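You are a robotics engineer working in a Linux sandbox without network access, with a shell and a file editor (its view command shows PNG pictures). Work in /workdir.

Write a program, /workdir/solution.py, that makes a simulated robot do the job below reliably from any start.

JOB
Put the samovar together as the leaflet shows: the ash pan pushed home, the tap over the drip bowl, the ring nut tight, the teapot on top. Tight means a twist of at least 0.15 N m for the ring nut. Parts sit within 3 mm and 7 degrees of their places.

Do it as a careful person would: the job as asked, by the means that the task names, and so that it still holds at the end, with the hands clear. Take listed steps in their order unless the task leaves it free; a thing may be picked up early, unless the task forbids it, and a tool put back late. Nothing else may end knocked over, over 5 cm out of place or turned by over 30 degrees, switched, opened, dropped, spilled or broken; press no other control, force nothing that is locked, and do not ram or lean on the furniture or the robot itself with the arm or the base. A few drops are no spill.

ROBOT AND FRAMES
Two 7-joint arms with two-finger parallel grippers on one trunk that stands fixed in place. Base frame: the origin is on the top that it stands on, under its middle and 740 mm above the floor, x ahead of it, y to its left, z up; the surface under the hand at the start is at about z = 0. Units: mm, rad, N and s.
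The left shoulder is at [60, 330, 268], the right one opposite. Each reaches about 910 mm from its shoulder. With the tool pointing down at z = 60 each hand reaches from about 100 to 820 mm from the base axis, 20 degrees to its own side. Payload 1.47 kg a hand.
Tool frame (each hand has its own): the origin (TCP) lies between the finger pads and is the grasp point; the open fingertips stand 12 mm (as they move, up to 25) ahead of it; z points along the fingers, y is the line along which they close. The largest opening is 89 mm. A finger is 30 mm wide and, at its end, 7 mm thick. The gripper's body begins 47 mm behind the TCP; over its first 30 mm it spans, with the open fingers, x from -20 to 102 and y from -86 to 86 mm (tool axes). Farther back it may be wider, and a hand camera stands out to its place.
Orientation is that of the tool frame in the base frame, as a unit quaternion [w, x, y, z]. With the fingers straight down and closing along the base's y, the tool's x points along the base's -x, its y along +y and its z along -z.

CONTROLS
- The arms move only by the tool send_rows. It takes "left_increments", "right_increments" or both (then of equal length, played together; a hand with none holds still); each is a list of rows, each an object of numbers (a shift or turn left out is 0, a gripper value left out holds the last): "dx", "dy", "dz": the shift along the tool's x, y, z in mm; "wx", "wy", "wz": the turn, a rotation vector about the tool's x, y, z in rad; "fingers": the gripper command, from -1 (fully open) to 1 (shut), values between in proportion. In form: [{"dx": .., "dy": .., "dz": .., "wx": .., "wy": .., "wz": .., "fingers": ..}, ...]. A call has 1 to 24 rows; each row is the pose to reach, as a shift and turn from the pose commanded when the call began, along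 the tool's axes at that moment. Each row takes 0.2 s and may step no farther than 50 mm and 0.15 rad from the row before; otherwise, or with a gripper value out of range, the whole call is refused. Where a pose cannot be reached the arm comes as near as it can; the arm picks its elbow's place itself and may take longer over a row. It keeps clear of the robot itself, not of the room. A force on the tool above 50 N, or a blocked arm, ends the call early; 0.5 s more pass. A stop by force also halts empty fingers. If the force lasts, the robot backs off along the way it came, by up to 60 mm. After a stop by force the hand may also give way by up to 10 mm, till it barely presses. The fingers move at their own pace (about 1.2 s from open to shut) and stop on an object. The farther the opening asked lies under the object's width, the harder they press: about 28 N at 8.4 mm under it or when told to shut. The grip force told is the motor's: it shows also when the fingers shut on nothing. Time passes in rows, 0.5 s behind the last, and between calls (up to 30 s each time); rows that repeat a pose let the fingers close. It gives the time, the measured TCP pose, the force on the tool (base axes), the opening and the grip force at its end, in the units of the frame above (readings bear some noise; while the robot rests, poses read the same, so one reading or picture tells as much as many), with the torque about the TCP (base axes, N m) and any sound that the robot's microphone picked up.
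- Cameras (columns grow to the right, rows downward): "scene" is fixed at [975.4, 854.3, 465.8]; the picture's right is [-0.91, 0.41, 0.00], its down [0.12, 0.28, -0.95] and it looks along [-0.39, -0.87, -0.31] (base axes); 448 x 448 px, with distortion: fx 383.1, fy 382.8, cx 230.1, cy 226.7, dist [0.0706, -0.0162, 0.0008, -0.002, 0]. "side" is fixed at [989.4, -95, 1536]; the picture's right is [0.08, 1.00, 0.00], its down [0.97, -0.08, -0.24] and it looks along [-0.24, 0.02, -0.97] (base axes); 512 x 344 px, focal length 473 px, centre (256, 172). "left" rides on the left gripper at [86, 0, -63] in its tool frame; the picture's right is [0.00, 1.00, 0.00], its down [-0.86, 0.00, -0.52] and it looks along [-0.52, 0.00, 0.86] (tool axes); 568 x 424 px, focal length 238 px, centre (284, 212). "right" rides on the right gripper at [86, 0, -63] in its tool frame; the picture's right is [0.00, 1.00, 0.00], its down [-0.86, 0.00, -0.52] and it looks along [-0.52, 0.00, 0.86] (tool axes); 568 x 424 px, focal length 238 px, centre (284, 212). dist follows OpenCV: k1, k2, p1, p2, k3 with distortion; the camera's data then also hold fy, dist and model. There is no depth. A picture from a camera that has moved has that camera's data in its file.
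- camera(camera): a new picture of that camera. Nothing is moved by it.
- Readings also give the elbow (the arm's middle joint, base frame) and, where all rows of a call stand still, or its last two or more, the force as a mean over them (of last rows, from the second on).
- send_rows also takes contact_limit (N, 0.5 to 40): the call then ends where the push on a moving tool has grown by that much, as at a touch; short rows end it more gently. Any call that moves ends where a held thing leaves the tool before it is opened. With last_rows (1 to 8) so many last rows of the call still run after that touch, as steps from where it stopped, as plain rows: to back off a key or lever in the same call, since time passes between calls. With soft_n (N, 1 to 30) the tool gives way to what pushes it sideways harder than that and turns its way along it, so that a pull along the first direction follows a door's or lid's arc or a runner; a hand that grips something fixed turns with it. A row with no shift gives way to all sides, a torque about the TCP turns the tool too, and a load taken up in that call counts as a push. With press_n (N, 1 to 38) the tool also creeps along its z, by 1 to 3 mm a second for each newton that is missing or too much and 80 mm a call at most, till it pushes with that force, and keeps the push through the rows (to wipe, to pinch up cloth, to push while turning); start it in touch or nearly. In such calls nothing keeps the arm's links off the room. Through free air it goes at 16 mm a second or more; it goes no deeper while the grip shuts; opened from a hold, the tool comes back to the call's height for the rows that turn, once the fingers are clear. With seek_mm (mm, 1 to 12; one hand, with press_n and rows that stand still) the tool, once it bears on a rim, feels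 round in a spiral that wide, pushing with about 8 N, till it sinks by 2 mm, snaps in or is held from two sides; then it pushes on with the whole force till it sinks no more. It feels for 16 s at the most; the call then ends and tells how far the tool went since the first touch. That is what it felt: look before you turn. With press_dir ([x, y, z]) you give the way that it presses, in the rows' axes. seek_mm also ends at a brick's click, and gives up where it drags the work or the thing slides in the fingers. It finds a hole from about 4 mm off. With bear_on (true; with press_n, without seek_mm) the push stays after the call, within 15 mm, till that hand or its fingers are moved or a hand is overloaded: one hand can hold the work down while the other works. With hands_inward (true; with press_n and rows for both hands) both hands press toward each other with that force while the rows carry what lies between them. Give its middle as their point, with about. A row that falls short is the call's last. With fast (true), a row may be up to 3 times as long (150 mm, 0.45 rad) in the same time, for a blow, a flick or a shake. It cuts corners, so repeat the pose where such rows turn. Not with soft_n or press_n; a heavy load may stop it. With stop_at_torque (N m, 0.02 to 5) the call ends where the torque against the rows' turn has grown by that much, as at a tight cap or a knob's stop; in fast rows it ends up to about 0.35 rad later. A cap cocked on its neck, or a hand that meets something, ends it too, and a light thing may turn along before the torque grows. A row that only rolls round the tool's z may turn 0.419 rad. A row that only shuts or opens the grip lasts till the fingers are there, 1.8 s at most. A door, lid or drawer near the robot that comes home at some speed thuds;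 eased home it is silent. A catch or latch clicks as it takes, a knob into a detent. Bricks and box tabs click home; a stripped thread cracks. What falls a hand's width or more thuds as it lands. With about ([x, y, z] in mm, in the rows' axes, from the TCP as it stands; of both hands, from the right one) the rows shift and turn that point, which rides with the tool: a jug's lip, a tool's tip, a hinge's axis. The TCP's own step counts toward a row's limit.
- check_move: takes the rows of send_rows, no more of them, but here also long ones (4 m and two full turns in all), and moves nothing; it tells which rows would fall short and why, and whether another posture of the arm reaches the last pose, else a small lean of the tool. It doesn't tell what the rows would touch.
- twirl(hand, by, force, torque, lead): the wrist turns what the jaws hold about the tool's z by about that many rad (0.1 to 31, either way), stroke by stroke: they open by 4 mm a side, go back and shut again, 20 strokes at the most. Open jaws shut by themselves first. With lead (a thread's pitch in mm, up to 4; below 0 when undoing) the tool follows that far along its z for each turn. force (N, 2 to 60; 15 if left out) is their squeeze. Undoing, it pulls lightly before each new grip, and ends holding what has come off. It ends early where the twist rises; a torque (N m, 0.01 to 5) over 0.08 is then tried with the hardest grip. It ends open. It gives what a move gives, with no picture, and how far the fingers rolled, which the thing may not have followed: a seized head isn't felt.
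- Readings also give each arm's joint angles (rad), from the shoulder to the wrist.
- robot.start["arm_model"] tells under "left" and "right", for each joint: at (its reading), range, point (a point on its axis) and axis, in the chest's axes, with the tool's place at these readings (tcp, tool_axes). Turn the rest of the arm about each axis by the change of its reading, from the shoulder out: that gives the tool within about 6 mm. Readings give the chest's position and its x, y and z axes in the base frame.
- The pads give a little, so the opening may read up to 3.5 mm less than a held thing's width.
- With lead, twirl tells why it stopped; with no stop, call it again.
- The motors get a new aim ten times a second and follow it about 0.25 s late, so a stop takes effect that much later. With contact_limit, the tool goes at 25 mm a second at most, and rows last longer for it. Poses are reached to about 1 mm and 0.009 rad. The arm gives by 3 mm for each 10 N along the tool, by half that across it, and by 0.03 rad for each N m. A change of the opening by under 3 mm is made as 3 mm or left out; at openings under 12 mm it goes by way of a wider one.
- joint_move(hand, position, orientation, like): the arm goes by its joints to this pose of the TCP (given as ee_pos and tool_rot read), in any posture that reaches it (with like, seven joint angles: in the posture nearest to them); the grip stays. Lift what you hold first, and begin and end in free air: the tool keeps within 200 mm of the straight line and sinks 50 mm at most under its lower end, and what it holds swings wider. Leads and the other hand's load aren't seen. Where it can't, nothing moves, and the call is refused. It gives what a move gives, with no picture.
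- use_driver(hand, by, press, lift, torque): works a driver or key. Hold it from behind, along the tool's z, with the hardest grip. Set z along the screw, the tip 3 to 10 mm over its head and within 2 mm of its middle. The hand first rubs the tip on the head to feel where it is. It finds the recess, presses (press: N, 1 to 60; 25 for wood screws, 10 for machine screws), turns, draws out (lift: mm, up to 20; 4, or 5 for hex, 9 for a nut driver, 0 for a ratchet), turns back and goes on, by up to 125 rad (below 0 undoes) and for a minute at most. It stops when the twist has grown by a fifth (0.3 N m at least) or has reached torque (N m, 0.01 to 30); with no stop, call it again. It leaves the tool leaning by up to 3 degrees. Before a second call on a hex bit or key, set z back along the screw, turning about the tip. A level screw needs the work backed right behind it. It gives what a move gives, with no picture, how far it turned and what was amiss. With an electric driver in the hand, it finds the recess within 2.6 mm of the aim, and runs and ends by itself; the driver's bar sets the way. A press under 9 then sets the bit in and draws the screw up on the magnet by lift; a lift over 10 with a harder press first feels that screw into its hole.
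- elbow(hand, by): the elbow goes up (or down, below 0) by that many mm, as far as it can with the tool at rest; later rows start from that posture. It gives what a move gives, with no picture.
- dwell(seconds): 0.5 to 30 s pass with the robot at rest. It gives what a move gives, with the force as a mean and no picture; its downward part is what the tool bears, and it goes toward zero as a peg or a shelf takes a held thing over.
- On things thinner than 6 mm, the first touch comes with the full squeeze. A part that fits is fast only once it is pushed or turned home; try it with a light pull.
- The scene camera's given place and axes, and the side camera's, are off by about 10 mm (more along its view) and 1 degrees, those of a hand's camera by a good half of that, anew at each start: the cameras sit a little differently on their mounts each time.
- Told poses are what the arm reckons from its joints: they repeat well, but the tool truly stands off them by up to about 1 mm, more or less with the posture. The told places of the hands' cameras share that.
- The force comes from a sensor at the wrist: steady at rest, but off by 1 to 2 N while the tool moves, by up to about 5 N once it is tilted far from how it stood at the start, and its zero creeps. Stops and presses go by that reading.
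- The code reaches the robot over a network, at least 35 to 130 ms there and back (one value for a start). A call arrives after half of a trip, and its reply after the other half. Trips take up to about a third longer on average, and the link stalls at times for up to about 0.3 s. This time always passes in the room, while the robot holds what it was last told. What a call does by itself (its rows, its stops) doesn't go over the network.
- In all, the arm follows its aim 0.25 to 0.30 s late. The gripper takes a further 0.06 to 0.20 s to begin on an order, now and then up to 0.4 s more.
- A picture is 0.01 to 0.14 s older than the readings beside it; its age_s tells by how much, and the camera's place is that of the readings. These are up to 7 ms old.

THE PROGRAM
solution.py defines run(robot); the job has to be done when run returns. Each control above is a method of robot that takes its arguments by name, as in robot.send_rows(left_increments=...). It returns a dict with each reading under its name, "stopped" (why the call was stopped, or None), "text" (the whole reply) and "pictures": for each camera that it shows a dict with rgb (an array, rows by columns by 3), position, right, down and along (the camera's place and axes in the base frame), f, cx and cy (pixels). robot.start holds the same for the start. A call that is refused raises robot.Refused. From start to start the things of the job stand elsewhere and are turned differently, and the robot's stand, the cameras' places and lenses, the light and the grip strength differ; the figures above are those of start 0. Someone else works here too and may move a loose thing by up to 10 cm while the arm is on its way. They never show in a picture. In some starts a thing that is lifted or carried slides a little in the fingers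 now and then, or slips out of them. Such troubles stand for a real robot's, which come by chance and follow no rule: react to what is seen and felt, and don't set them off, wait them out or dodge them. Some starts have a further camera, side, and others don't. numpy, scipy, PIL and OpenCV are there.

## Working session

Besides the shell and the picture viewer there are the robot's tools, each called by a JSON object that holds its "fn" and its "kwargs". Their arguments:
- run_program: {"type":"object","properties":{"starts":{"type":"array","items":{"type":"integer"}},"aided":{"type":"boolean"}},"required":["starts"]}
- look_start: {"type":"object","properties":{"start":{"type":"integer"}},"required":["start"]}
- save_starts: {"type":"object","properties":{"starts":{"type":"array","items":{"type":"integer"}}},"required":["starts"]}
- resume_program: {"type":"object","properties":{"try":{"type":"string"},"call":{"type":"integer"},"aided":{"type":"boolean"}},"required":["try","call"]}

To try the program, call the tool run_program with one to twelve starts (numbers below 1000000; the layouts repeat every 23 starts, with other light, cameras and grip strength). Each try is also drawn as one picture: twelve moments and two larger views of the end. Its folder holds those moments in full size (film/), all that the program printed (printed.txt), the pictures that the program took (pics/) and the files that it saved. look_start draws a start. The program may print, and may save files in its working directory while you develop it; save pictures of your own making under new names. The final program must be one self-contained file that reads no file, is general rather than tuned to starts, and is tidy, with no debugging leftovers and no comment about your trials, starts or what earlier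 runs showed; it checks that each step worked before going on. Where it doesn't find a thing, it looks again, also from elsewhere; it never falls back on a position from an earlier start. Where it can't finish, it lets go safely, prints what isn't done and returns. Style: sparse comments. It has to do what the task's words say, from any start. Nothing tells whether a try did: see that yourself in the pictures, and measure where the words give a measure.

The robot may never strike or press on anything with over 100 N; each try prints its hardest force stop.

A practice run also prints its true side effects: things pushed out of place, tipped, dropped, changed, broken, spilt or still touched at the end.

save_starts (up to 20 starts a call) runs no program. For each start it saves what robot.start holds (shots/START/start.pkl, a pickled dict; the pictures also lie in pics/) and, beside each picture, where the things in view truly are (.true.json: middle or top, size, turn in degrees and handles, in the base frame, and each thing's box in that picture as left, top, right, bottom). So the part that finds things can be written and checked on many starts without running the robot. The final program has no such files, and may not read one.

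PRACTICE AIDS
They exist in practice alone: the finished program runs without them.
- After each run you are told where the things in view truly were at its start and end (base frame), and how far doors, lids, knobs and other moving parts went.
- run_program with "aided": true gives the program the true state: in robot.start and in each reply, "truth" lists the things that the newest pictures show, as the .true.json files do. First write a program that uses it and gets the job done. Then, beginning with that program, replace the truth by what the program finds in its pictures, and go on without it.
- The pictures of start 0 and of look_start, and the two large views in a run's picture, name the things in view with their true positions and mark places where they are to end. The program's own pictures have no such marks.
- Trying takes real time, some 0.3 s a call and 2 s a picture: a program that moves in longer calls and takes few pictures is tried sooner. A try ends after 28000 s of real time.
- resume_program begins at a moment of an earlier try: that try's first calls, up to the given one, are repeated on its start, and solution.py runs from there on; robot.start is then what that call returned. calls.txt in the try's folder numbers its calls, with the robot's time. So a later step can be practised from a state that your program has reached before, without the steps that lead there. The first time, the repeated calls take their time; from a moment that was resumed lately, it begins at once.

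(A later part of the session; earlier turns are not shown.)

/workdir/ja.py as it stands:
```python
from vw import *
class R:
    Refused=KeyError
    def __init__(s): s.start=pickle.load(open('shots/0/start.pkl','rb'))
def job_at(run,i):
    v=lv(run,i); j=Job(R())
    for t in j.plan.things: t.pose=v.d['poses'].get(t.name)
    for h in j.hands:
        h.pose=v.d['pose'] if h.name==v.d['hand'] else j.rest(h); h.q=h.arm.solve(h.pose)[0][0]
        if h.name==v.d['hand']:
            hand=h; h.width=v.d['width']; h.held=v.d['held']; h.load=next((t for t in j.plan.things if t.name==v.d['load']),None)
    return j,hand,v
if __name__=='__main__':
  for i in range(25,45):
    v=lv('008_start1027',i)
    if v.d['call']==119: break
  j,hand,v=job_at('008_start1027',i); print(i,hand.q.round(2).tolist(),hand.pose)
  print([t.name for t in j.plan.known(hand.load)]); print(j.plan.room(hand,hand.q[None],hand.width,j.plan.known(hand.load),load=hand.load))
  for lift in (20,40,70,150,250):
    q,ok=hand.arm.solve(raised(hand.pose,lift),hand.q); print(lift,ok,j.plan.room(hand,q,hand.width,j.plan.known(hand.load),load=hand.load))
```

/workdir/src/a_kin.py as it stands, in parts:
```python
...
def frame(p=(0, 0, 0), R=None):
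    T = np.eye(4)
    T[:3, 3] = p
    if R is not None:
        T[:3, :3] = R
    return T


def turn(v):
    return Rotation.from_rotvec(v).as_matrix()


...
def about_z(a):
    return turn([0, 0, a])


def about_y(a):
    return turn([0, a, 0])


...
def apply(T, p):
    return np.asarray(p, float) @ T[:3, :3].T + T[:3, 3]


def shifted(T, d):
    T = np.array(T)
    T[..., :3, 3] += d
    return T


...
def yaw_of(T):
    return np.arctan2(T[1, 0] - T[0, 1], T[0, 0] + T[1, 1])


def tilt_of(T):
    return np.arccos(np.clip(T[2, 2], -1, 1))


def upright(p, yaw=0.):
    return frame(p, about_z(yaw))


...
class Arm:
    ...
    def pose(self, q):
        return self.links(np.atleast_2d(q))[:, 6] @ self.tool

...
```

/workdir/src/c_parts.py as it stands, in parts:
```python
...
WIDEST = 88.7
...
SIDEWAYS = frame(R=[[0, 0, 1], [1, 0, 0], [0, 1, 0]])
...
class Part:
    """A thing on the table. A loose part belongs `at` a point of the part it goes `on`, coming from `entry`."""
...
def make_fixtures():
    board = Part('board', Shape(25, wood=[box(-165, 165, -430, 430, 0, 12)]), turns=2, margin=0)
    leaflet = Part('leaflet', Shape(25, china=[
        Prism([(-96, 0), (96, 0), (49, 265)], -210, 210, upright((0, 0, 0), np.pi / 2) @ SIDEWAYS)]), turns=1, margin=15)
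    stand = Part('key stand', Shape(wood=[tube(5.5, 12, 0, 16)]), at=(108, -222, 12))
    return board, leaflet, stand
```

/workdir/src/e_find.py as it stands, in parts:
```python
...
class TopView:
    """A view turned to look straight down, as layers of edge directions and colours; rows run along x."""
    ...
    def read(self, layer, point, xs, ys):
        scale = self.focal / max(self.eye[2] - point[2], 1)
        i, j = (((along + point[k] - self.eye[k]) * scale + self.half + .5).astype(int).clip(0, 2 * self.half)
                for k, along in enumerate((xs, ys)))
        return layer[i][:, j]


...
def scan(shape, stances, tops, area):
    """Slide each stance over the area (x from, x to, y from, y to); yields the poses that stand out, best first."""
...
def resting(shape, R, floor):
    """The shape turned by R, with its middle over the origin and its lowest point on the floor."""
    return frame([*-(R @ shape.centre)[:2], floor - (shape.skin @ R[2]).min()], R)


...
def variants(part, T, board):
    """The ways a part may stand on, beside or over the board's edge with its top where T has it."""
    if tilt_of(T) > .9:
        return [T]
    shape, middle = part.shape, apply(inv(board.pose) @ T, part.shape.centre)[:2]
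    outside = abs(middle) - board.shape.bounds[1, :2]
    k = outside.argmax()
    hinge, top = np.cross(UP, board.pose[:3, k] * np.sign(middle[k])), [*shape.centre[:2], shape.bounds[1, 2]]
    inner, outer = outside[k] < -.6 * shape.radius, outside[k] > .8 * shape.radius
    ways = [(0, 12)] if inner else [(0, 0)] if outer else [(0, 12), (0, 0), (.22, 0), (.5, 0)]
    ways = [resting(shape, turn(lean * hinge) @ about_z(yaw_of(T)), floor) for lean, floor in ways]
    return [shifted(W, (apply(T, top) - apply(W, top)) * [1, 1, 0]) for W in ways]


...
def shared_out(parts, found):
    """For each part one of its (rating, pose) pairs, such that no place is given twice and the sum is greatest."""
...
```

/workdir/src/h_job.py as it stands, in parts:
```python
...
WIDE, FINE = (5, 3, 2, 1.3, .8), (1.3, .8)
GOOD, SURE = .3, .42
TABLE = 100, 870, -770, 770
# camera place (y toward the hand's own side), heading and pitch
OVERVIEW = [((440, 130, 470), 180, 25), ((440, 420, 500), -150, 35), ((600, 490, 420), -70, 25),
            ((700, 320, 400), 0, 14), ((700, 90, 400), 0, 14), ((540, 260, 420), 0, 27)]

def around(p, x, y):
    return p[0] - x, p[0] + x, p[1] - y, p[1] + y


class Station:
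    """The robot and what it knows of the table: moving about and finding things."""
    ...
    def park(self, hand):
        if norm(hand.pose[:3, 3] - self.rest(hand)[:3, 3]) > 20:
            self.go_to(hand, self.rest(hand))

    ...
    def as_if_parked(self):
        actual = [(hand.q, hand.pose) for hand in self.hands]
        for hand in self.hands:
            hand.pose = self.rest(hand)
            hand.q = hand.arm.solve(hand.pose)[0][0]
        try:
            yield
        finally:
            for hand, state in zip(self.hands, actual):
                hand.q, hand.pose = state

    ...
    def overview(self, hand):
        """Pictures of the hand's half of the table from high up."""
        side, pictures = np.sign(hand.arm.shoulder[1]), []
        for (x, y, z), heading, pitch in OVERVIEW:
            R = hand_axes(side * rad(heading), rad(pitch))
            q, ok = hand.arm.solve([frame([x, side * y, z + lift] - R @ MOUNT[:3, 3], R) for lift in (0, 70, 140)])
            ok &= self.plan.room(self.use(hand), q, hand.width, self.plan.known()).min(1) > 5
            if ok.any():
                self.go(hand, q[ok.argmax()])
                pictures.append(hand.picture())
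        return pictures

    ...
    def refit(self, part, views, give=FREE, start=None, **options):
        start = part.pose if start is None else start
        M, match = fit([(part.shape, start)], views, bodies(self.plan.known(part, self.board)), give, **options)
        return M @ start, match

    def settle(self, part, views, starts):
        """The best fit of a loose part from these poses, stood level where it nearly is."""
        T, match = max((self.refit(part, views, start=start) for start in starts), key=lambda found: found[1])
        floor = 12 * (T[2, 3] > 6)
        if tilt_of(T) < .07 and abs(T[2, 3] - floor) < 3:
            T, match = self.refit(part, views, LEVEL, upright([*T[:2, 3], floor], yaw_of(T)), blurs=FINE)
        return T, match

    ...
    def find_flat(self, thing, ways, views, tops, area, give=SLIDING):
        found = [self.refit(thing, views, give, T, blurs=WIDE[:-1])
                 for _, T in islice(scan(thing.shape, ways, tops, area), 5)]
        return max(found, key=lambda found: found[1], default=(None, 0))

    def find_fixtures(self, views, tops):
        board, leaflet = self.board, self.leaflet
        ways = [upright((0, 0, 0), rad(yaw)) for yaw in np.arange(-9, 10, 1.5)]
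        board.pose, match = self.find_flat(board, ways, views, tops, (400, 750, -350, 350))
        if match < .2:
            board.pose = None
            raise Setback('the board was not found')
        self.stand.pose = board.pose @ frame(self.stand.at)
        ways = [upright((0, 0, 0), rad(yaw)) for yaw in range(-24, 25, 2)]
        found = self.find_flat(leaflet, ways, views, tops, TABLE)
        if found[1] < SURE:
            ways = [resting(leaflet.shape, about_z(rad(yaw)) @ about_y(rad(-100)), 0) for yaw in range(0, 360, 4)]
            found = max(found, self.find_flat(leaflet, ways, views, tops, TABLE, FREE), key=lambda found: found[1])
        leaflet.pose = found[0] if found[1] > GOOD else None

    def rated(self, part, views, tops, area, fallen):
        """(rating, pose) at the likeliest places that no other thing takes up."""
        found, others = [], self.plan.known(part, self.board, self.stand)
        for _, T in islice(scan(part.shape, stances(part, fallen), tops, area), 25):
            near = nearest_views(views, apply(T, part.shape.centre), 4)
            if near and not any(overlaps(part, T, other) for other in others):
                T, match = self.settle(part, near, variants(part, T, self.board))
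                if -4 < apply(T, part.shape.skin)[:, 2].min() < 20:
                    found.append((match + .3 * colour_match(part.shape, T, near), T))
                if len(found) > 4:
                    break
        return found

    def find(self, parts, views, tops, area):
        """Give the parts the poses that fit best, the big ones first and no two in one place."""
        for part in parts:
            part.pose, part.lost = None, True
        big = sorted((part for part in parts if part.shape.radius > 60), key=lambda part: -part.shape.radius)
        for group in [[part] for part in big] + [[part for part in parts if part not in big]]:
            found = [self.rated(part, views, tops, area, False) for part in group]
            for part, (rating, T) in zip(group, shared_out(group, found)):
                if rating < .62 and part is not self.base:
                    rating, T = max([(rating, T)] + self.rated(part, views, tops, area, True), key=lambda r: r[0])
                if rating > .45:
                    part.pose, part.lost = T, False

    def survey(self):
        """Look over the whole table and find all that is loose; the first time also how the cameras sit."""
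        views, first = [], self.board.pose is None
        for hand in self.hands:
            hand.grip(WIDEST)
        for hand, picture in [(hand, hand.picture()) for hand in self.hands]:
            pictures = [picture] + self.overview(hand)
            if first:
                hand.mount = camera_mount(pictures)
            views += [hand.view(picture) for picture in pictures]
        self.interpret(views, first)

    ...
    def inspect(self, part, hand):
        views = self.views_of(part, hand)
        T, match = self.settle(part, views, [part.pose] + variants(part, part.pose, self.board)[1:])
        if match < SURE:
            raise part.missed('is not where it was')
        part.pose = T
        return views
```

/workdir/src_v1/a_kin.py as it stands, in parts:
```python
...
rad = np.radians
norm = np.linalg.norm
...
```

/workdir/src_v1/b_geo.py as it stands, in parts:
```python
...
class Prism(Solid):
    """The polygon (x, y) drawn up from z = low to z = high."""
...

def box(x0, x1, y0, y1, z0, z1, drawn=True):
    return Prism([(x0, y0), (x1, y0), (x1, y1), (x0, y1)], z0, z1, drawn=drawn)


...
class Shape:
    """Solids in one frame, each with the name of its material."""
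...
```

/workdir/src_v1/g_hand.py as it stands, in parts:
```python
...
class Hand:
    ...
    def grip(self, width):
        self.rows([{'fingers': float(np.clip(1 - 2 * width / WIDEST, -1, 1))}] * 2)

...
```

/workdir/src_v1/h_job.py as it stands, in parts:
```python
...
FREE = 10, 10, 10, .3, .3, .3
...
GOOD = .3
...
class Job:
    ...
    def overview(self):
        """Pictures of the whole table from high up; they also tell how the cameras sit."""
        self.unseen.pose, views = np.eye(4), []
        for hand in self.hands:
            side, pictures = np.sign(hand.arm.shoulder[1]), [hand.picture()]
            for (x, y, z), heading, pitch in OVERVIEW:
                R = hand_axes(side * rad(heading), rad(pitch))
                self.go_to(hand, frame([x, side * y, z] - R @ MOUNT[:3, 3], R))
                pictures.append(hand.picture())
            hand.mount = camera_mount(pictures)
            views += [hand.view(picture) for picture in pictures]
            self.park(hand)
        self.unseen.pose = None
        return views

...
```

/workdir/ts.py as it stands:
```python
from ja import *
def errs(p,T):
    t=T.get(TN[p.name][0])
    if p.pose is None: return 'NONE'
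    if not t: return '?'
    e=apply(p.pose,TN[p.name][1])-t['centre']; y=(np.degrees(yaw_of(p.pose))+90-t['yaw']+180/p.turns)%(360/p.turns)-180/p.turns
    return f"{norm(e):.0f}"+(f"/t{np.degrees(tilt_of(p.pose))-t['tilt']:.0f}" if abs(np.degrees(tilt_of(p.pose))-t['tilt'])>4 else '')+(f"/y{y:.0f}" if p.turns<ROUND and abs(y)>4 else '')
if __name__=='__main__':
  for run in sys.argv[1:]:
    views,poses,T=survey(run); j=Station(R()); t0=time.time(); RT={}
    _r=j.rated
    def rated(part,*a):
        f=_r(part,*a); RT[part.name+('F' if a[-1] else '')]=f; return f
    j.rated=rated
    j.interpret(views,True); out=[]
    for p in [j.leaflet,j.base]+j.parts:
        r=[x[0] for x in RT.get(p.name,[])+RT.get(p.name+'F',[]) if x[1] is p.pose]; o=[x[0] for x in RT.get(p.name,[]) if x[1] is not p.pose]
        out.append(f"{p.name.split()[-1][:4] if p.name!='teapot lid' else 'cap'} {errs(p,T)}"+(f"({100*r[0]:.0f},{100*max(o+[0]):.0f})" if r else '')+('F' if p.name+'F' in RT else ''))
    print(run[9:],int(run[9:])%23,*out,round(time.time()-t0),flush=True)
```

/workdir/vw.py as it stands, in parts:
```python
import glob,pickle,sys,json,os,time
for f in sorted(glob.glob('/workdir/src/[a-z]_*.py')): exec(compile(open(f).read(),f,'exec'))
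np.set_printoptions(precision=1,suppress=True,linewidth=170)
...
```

View /workdir/v/a.png

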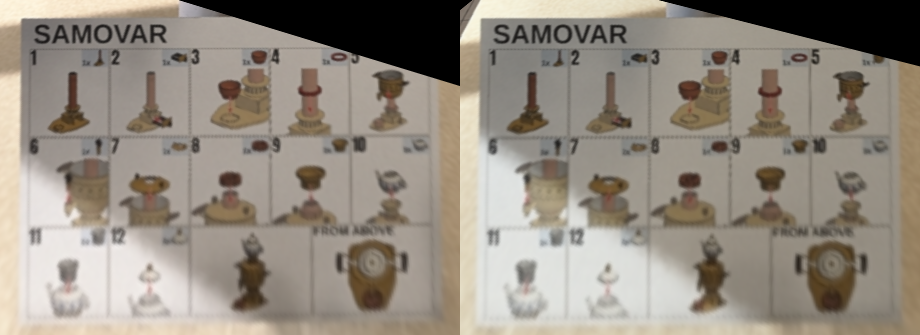

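```bash
cd /workdir; cat > ed.py <<'E'
def sub(fn,a,b,cnt=1):
    import glob
    fn=glob.glob('/workdir/src/'+fn+'_*.py')[0] if len(fn)==1 else fn
    s=open(fn).read(); assert a in s,(fn,a); open(fn,'w').write(s.replace(a,b,cnt))
def swap(fn,start,end,new):
    import glob
    fn=glob.glob('/workdir/src/'+fn+'_*.py')[0]
    s=open(fn).read(); i=s.index(start); j=s.index(end,i+1) if end else len(s); open(fn,'w').write(s[:i]+new+s[j:])
E
python3 - <<'E'
from ed import *
swap('c',"    leaflet = Part('leaflet'","    stand =",'''    edgewise = upright((0, 0, 0), np.pi / 2) @ SIDEWAYS
    face = frame([96, 0, 0], about_y(-.5007) @ SIDEWAYS[:3, :3])
    cells = [(-202, 202, 184, 271), (-202, 202, 6, 95), (-121, -40, 95, 271), (40, 121, 95, 271)]
    leaflet = Part('leaflet', Shape(25, china=[Prism([(-96, 0), (96, 0), (-49, 265)], -210, 210, edgewise)]
                                    + [box(*cell, 0, .2, place=face) for cell in cells]), turns=1, margin=12)
''')
sub('c',"edgewise = upright((0, 0, 0), np.pi / 2) @ SIDEWAYS","edgewise = upright((0, 0, 0), -np.pi / 2) @ SIDEWAYS")
sub('b','''def box(x0, x1, y0, y1, z0, z1, drawn=True):
    return Prism([(x0, y0), (x1, y0), (x1, y1), (x0, y1)], z0, z1, drawn=drawn)''','''def box(x0, x1, y0, y1, z0, z1, drawn=True, place=None):
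    return Prism([(x0, y0), (x1, y0), (x1, y1), (x0, y1)], z0, z1, place, drawn)''')
sub('e','''    ways = [resting(shape, turn(lean * hinge) @ about_z(yaw_of(T)), floor) for lean, floor in ways]
    return [shifted(W, (apply(T, top) - apply(W, top)) * [1, 1, 0]) for W in ways]''','''    ways = [resting(shape, turn(lean * hinge) @ about_z(yaw_of(T)), floor) for lean, floor in ways]
    ways = [shifted(W, (apply(T, top) - apply(W, top)) * [1, 1, 0]) for W in ways]
    return ways + [W @ upright((0, 0, 0), np.pi) for W in ways if part.turns == 1]''')
sub('e','''    if tilt_of(T) > .9:
        return [T]''','''    if tilt_of(T) > .9:
        return []''')
sub('e','(.22, 0), (.5, 0)]','(.25, 0), (.55, 0)]')
sub('e','''"""The ways a part may stand on, beside or over the board's edge with its top where T has it."""''','''"""The ways a part may stand on, beside or over the board's edge, or turned round, with its top where T has it."""''')
sub('h','''                T, match = self.settle(part, near, variants(part, T, self.board))''','''                T, match = self.settle(part, near, self.refit(part, near, start=T, blurs=(3, 2))[0])''')
sub('h','''    def settle(self, part, views, starts):
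        """The best fit of a loose part from these poses, stood level where it nearly is."""
        T, match = max((self.refit(part, views, start=start) for start in starts), key=lambda found: found[1])
''','''    def settle(self, part, views, start):
        """The best fit of a loose part near that pose, stood level where it nearly is."""
        T, match = max((self.refit(part, views, start=T) for T in [start] + variants(part, start, self.board)),
                       key=lambda found: found[1])
''')
sub('h',"self.settle(part, views, [part.pose] + variants(part, part.pose, self.board)[1:])","self.settle(part, views, part.pose)")
swap('h',"        for group in [[part]","    def survey",'''        ratings = {}
        for group in [[part] for part in big] + [[part for part in parts if part not in big]]:
            for part, (rating, T) in zip(group, shared_out(group, [self.rated(p, views, tops, area) for p in group])):
                part.pose, ratings[part] = T if rating > FOUND else None, rating
        for part in parts:
            if ratings[part] < .6 and part is not self.base:
                for rating, T in self.rated(part, views, tops, area, fallen=True):
                    if rating > max(ratings[part], FOUND) + .05:
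                        part.pose, ratings[part] = T, rating
            part.lost = part.pose is None

''')
sub('h',"part.pose, part.lost = None, True","part.pose = None")
sub('h',"tops, area, fallen):","tops, area, fallen=False):")
sub('h',"GOOD, SURE = .3, .42","GOOD, SURE, FOUND = .3, .42, .45")
sub('h',"about_y(rad(-100)), 0)","about_y(rad(-100)), 6)")
sub('h',"found = [self.refit(thing, views, give, T, blurs=WIDE[:-1])\n                 for _, T in islice(scan(thing.shape, ways, tops, area), 5)]","found = [self.refit(thing, views, give, T, blurs=WIDE[:-1])\n                 for _, T in islice(scan(thing.shape, ways, tops, area), 6)]")
E
cat > t3.py <<'E'
from ts import *
for run in sys.argv[1:]:
    views,poses,T=survey(run); j=Station(R()); j.unseen.pose=None; p=j.leaflet; tops=[TopView(v) for v in views]; t=T['samovar leaflet']
    for ways,give in (([upright((0,0,0),rad(a)) for a in range(-24,25,2)],SLIDING),([resting(p.shape,about_z(rad(yaw))@about_y(rad(-100)),6) for yaw in range(0,360,4)],FREE)):
      out=[]
      for s,x in islice(scan(p.shape,ways,tops,TABLE),6): y,m=j.refit(p,views,give,x,blurs=WIDE[:-1]); out.append(f"{s:.2f}/{m:.2f}/{norm(apply(y,(0,0,132.5))-t['centre']):.0f}")
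      print(run,*out,flush=True)
E
export OMP_NUM_THREADS=1 OPENBLAS_NUM_THREADS=1; python3 t3.py 009_start1021 009_start1023 > o1.txt 2>&1 & python3 t3.py 009_start1014 008_start1027 > o2.txt 2>&1; wait; cat o1.txt o2.txt
```

```text
009_start1021 0.31/0.20/153 0.29/0.14/121 0.29/0.19/408 0.29/0.19/385 0.28/0.11/773 0.28/0.14/97
009_start1021 0.42/0.29/685 0.40/0.25/552 0.38/0.26/614 0.36/0.31/525 0.35/0.27/789 0.35/0.51/2
009_start1023 0.32/0.20/421 0.32/0.10/668 0.32/0.35/46 0.31/0.10/823 0.31/0.33/81 0.30/0.11/416
009_start1023 0.42/0.25/604 0.41/0.21/757 0.40/0.21/657 0.40/0.29/58 0.40/0.26/555 0.38/0.16/333
009_start1014 0.32/0.11/315 0.31/0.15/375 0.30/0.10/281 0.30/0.12/372 0.30/0.07/261 0.29/0.10/253
009_start1014 0.40/0.27/977 0.39/0.43/6 0.39/0.18/206 0.37/0.24/120 0.37/0.19/258 0.36/0.20/216
008_start1027 0.39/0.49/639 0.36/0.46/684 0.36/0.51/602 0.34/0.53/582 0.34/0.50/4 0.34/0.39/82
008_start1027 0.47/0.30/648 0.47/0.30/570 0.46/0.30/612 0.46/0.31/584 0.46/0.12/755 0.44/0.30/601
```

```bash
cd /workdir; python3 - <<'E'
from ed import *
swap('c',"    face = frame([96","    stand =",'''    leaflet = Part('leaflet', Shape(25, china=[Prism([(-96, 0), (96, 0), (-49, 265)], -210, 210, edgewise)]),
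                   turns=1, margin=12)
''')
sub('b','''def box(x0, x1, y0, y1, z0, z1, drawn=True, place=None):
    return Prism([(x0, y0), (x1, y0), (x1, y1), (x0, y1)], z0, z1, place, drawn)''','''def box(x0, x1, y0, y1, z0, z1, drawn=True):
    return Prism([(x0, y0), (x1, y0), (x1, y1), (x0, y1)], z0, z1, drawn=drawn)''')
E
cat > t3.py <<'E'
from ts import *
for run in sys.argv[1:]:
    views,poses,T=survey(run); j=Station(R()); j.unseen.pose=None; p=j.leaflet; tops=[TopView(v) for v in views]; t=T['samovar leaflet']; b=poses['board'][:3,3]
    for ways,give in (([upright((0,0,0),rad(a)) for a in range(-24,25,2)],SLIDING),([resting(p.shape,about_z(rad(yaw))@about_y(rad(-100)),z) for yaw in range(0,360,3) for z in (0,12)],FREE)):
      out=[]
      for s,x in islice(scan(p.shape,ways,tops,(b[0]-450,b[0],b[1]-480,b[1]+480)),6): y,m=j.refit(p,views,give,x,blurs=WIDE[:-1]); out.append(f"{s:.2f}/{m:.2f}/{norm(apply(y,(0,0,132.5))-t['centre']):.0f}")
      print(run,*out,flush=True)
E
export OMP_NUM_THREADS=1 OPENBLAS_NUM_THREADS=1; python3 t3.py 009_start1021 009_start1023 > o1.txt 2>&1 & python3 t3.py 009_start1014 008_start1027 > o2.txt 2>&1; wait; cat o1.txt o2.txt
```

```text
009_start1021 0.28/0.16/57 0.27/0.21/123 0.27/0.14/173 0.27/0.21/323 0.26/0.15/113 0.26/0.12/398
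009_start1021 0.48/0.30/397 0.44/0.30/465 0.43/0.27/318 0.40/0.25/545 0.40/0.22/213 0.39/0.17/117
009_start1023 0.41/0.49/3 0.39/0.34/334 0.35/0.32/223 0.34/0.28/400 0.33/0.31/99 0.30/0.33/91
009_start1023 0.67/0.40/154 0.64/0.42/340 0.61/0.37/87 0.59/0.39/230 0.57/0.35/416 0.50/0.41/55
009_start1014 0.31/0.14/287 0.29/0.13/58 0.29/0.11/31 0.28/0.11/212 0.28/0.10/135 0.27/0.12/158
009_start1014 0.59/0.25/248 0.56/0.33/238 0.50/0.21/284 0.49/0.27/81 0.46/0.61/3 0.43/0.32/244
008_start1027 0.44/0.31/46 0.40/0.50/4 0.32/0.32/113 0.31/0.33/346 0.30/0.17/98 0.29/0.34/179
008_start1027 0.62/0.34/79 0.61/0.41/149 0.59/0.40/76 0.54/0.40/228 0.52/0.41/295 0.49/0.44/419
```

```bash
cd /workdir; cat > t3.py <<'E'
from ts import *
face=frame([96,0,0],about_y(-.5007)@SIDEWAYS[:3,:3])
PICS=[(142,45,20,32),(20,40,10,20),(-155,135,16,28),(-80,130,14,14),(-5,108,24,9),(80,108,22,9),(10,212,24,12),(-80,200,18,8),(-160,200,14,8),(160,228,12,16),(80,194,18,7)]
def spots(T):
    out=[]
    for y,s,a,b in PICS:
        out+=[(apply(T@face,[y,s,0]),'brass',1/len(PICS)),(apply(T@face,[y-a-14,s+b/2,0]),'brass',-.5/len(PICS)),(apply(T@face,[y+a+14,s+b/2,0]),'brass',-.5/len(PICS))]
    return out
_m=marks
def marks(shape,T): return _m(shape,T)+[(p,k,w*float(sys.argv[1])) for p,k,w in spots(T)]
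scan.__globals__['marks']=marks
for run in sys.argv[2:]:
    views,poses,T=survey(run); j=Station(R()); j.unseen.pose=None; p=j.leaflet; tops=[TopView(v) for v in views]; t=T['samovar leaflet']; b=poses['board'][:3,3]
    for ways,give in (([upright((0,0,0),rad(a)) for a in range(-24,25,2)],SLIDING),([resting(p.shape,about_z(rad(yaw))@about_y(rad(-100)),z) for yaw in range(0,360,3) for z in (0,12)],FREE)):
      out=[]
      for s,x in islice(scan(p.shape,ways,tops,(b[0]-450,b[0],b[1]-480,b[1]+480)),4): y,m=j.refit(p,views,give,x,blurs=WIDE[:-1]); out.append(f"{s:.2f}/{m:.2f}/{norm(apply(y,(0,0,132.5))-t['centre']):.0f}")
      print(run,*out,flush=True)
E
export OMP_NUM_THREADS=1 OPENBLAS_NUM_THREADS=1; python3 t3.py 2 009_start1021 009_start1023 > o1.txt 2>&1 & python3 t3.py 2 009_start1014 008_start1027 > o2.txt 2>&1; wait; cat o1.txt o2.txt
```

```text
009_start1021 0.46/0.10/431 0.45/0.15/298 0.44/0.20/221 0.43/0.13/308
009_start1021 0.49/0.11/669 0.47/0.18/264 0.47/0.49/1 0.46/0.15/188
009_start1023 0.56/0.49/3 0.48/0.26/261 0.46/0.28/429 0.43/0.22/362
009_start1023 0.61/0.16/532 0.59/0.41/176 0.58/0.42/339 0.55/0.28/290
009_start1014 0.45/0.12/218 0.43/0.09/272 0.39/0.11/168 0.39/0.09/158
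009_start1014 0.54/0.31/255 0.52/0.25/248 0.52/0.14/574 0.51/0.32/24
008_start1027 0.63/0.50/4 0.50/0.15/283 0.46/0.14/285 0.44/0.17/124
008_start1027 0.63/0.44/175 0.57/0.40/76 0.55/0.18/247 0.54/0.16/235
```

```bash
cd /workdir; python3 - <<'E'
from ed import *
swap('h',"        ways = [upright((0, 0, 0), rad(yaw)) for yaw in range(-24","    def rated",'''        area = around(board.pose[:3, 3] - [220, 0, 0], 230, 480)
        ways = [upright((0, 0, 0), rad(yaw)) for yaw in range(-24, 25, 2)]
        found = self.find_flat(leaflet, ways, views, tops, area)
        if found[1] < SURE:
            ways = [resting(leaflet.shape, about_z(rad(yaw)) @ about_y(rad(-100)), floor)
                    for yaw in range(0, 360, 3) for floor in (0, 12)]
            found = max(found, self.find_flat(leaflet, ways, views, tops, area, FREE), key=lambda found: found[1])
        leaflet.pose = found[0] if found[1] > GOOD else None

''')
sub('h',"area), 6)]","area), 10)]")
sub('h','''        for hand in self.hands:
            hand.grip(WIDEST)
        for hand, picture in [(hand, hand.picture()) for hand in self.hands]:
            pictures = [picture] + self.overview(hand)
''','''        for hand in self.hands:
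            hand.grip(WIDEST)
            self.park(hand)
        for hand in self.hands:
            pictures = self.overview(hand)
''')
sub('h',"side, pictures = np.sign(hand.arm.shoulder[1]), []","side, pictures = np.sign(hand.arm.shoulder[1]), [hand.picture()]")
sub('h',"OVERVIEW = [((440, 130, 470), 180, 25), ((440, 420, 500), -150, 35), ((600, 490, 420), -70, 25),\n            ((700, 320, 400), 0, 14), ((700, 90, 400), 0, 14), ((540, 260, 420), 0, 27)]",
"OVERVIEW = [((445, 150, 430), 0, 0), ((440, 130, 470), 180, 25), ((440, 420, 500), -150, 35),\n            ((600, 490, 420), -70, 25), ((700, 320, 400), 0, 14), ((700, 90, 400), 0, 14), ((540, 260, 420), 0, 27)]")
E
grep -n "sight\|fit tank lid\|STOP\|stopped" runs/008_start1030/log.txt | sed -n 1,200p | grep -v sight | cut -c1-230 | sed -E "s/ +/ /g" | head -40; grep REL runs/008_start10{16,30}/log.txt | cut -d' ' -f2- 
```

```text
42:63s#45 r send_ [-2.9 0.8 12.1] {'contact_limit': 5} at [ 575.4 -134.2 274.8] F [ -0.1 1. -10.7] w 38.4 24.6 stopped in row 5 (right hand): the force on the tool changed by as much as was asked; the commanded pose now l
76:105s#71 l send_ [-3.3 -0.6 11.7] {'contact_limit': 5} at [596.1 143.8 74.2] F [-0.1 0.7 0.3] w 54.0 24.9 stopped in row 5 (left hand): the force on the tool changed by as much as was asked; the commanded pose now lies on
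148:194s#127 l send_ [ 0.6 -0.4 10.9] {'contact_limit': 5} at [636.6 244.6 50.8] F [-0.1 0.6 0.7] w 57.6 26.4 stopped in row 4 (left hand): the force on the tool changed by as much as was asked; the commanded pose now lies 
190:242s#160 r send_ [-6.9 0.2 5.2] {'contact_limit': 6} at [ 666.6 -189.2 61.8] F [ 0.1 -0.4 0.8] w 57.2 23.3 stopped in row 2 (right hand): the force on the tool changed by as much as was asked; the commanded pose now l
283:352s#233 l send_ [-67. -2.8 63.7] {'contact_limit': 6} at [ 571. -135.1 213.6] F [-0.1 0.7 1.1] w 58.8 0.7 stopped in row 11 (left hand): the force on the tool changed by as much as was asked; the commanded pose now
288:360s#237 l send_ [-64.1 -0.7 66.5] {'contact_limit': 6} at [ 573. -134.7 218.1] F [-0.5 1.4 1.6] w 58.4 0.1 stopped in row 10 (left hand): the force on the tool changed by as much as was asked; the commanded pose now
331:414s#268 r send_ [-118.9 -6.5 126.1] {'contact_limit': 6} at [ 638.6 -134. 280.2] F [-3.8 -1.9 -7. ] w 8.1 27.5 stopped in row 12 (right hand): the force on the tool changed by as much as was asked; the commanded pose
387:489s#314 fit tank lid [85, 86] m=0.68 [490.8 229.6 11.9] err [ 0.8 -0.4 -0.1] tilt 0.2/0 yaw -0.0
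388:489s#314 fit tank lid [85, 86] m=0.68 [490.8 229.6 11.9] err [ 0.8 -0.4 -0.1] tilt 0.0/0 yaw -0.1
391:495s#317 fit tank lid [85, 86, 87] m=0.68 [490.7 229.7 12.2] err [ 0.7 -0.3 0.2] tilt 0.2/0 yaw -0.0
392:495s#317 fit tank lid [85, 86, 87] m=0.68 [490.7 229.7 12.2] err [ 0.7 -0.3 0.2] tilt 0.0/0 yaw 0.0
393:495s#317 fit tank lid [87] m=0.69 [490.7 229.7 12.5] err [ 0.7 -0.2 0.5] tilt 0.1/0 yaw -0.0
400:505s#323 fit tank lid [88] m=0.59 [491.4 230.5 71.7] err [ 1.4 -0.5 0.7] tilt 0.2/0 yaw -0.5
405:510s#327 fit tank lid [89] m=0.62 [ 576.4 -133.3 284.4] err [ 1.4 -0.4 0.4] tilt 0.4/0 yaw -0.8
408:512s#329 fit tank lid [90] m=0.61 [ 576.1 -133.4 270.6] err [ 1.1 -0.5 0.6] tilt 0.4/0 yaw -0.9
417:526s#338 fit tank lid [91, 92] m=0.69 [ 575.7 -132.7 212. ] err [0.8 0.3 0. ] tilt 0.2/0 yaw -0.9
448:560s#360 r send_ [ 0.4 0.9 39.4] {'contact_limit': 6} at [ 575.5 -131.9 266.8] F [-0.3 -0.1 -0.2] w 54.3 23.6 stopped in row 4 (right hand): the force on the tool changed by as much as was asked; the commanded pose now l
559:769s#448 r send_ [ 3.9 -0. -14.5] at [597. 142.8 88.5] F [-0.9 -0.2 0.1] w 44.5 0.4 stopped in row 5 (right hand): the held thing left the tool; the commanded pose is now the measured one 
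REL ash pan [1.7 3.3 8. ] yaw 0.0 tilt 0
REL drip bowl [104.7   1.    8. ] yaw -32.0 tilt 0
REL sealing ring [ 181.7 -232.     0. ] yaw -61.0 tilt 0
REL samovar tank [ 0.2  0.6 80. ] yaw 1.0 tilt 0
REL tap key [100.2   2.  103. ] yaw -179.0 tilt 1
REL tank lid [  0.7   1.  192. ] yaw -180.0 tilt 0
REL ring nut [  0.7   0.  222. ] yaw -228.0 tilt 0
REL crown [  1.7   1.  240. ] yaw 12.0 tilt 0
REL teapot [  2.7   3.  272. ] yaw 33.0 tilt 0
REL infuser [  2.7   1.  302. ] yaw 49.0 tilt 0
REL teapot lid [  2.7   1.  342.5] yaw 6.0 tilt 0
REL ash pan [-0.  2.  8.] yaw 0.0 tilt 0
REL drip bowl [104.1   0.7   8. ] yaw -156.0 tilt 0
REL sealing ring [-0.   1.2 80. ] yaw 50.0 tilt 0
REL samovar tank [-1.9 -0.7 88. ] yaw 2.0 tilt 0
REL tap key [ 98.6   3.2 111. ] yaw 2.0 tilt 1
REL tank lid [ -0.3  -0.2 200. ] yaw 3.0 tilt 0
REL ring nut [ -0.3  -0.2 222. ] yaw -16.0 tilt 0
REL crown [  0.2  -1.1 240. ] yaw 117.0 tilt 0
REL teapot [  1.5  -1.4 272. ] yaw 44.0 tilt 0
REL infuser [  2.1  -2.3 302. ] yaw -155.0 tilt 0
REL teapot lid [  1.5  -1.4 341.5] yaw -166.0 tilt 0
```

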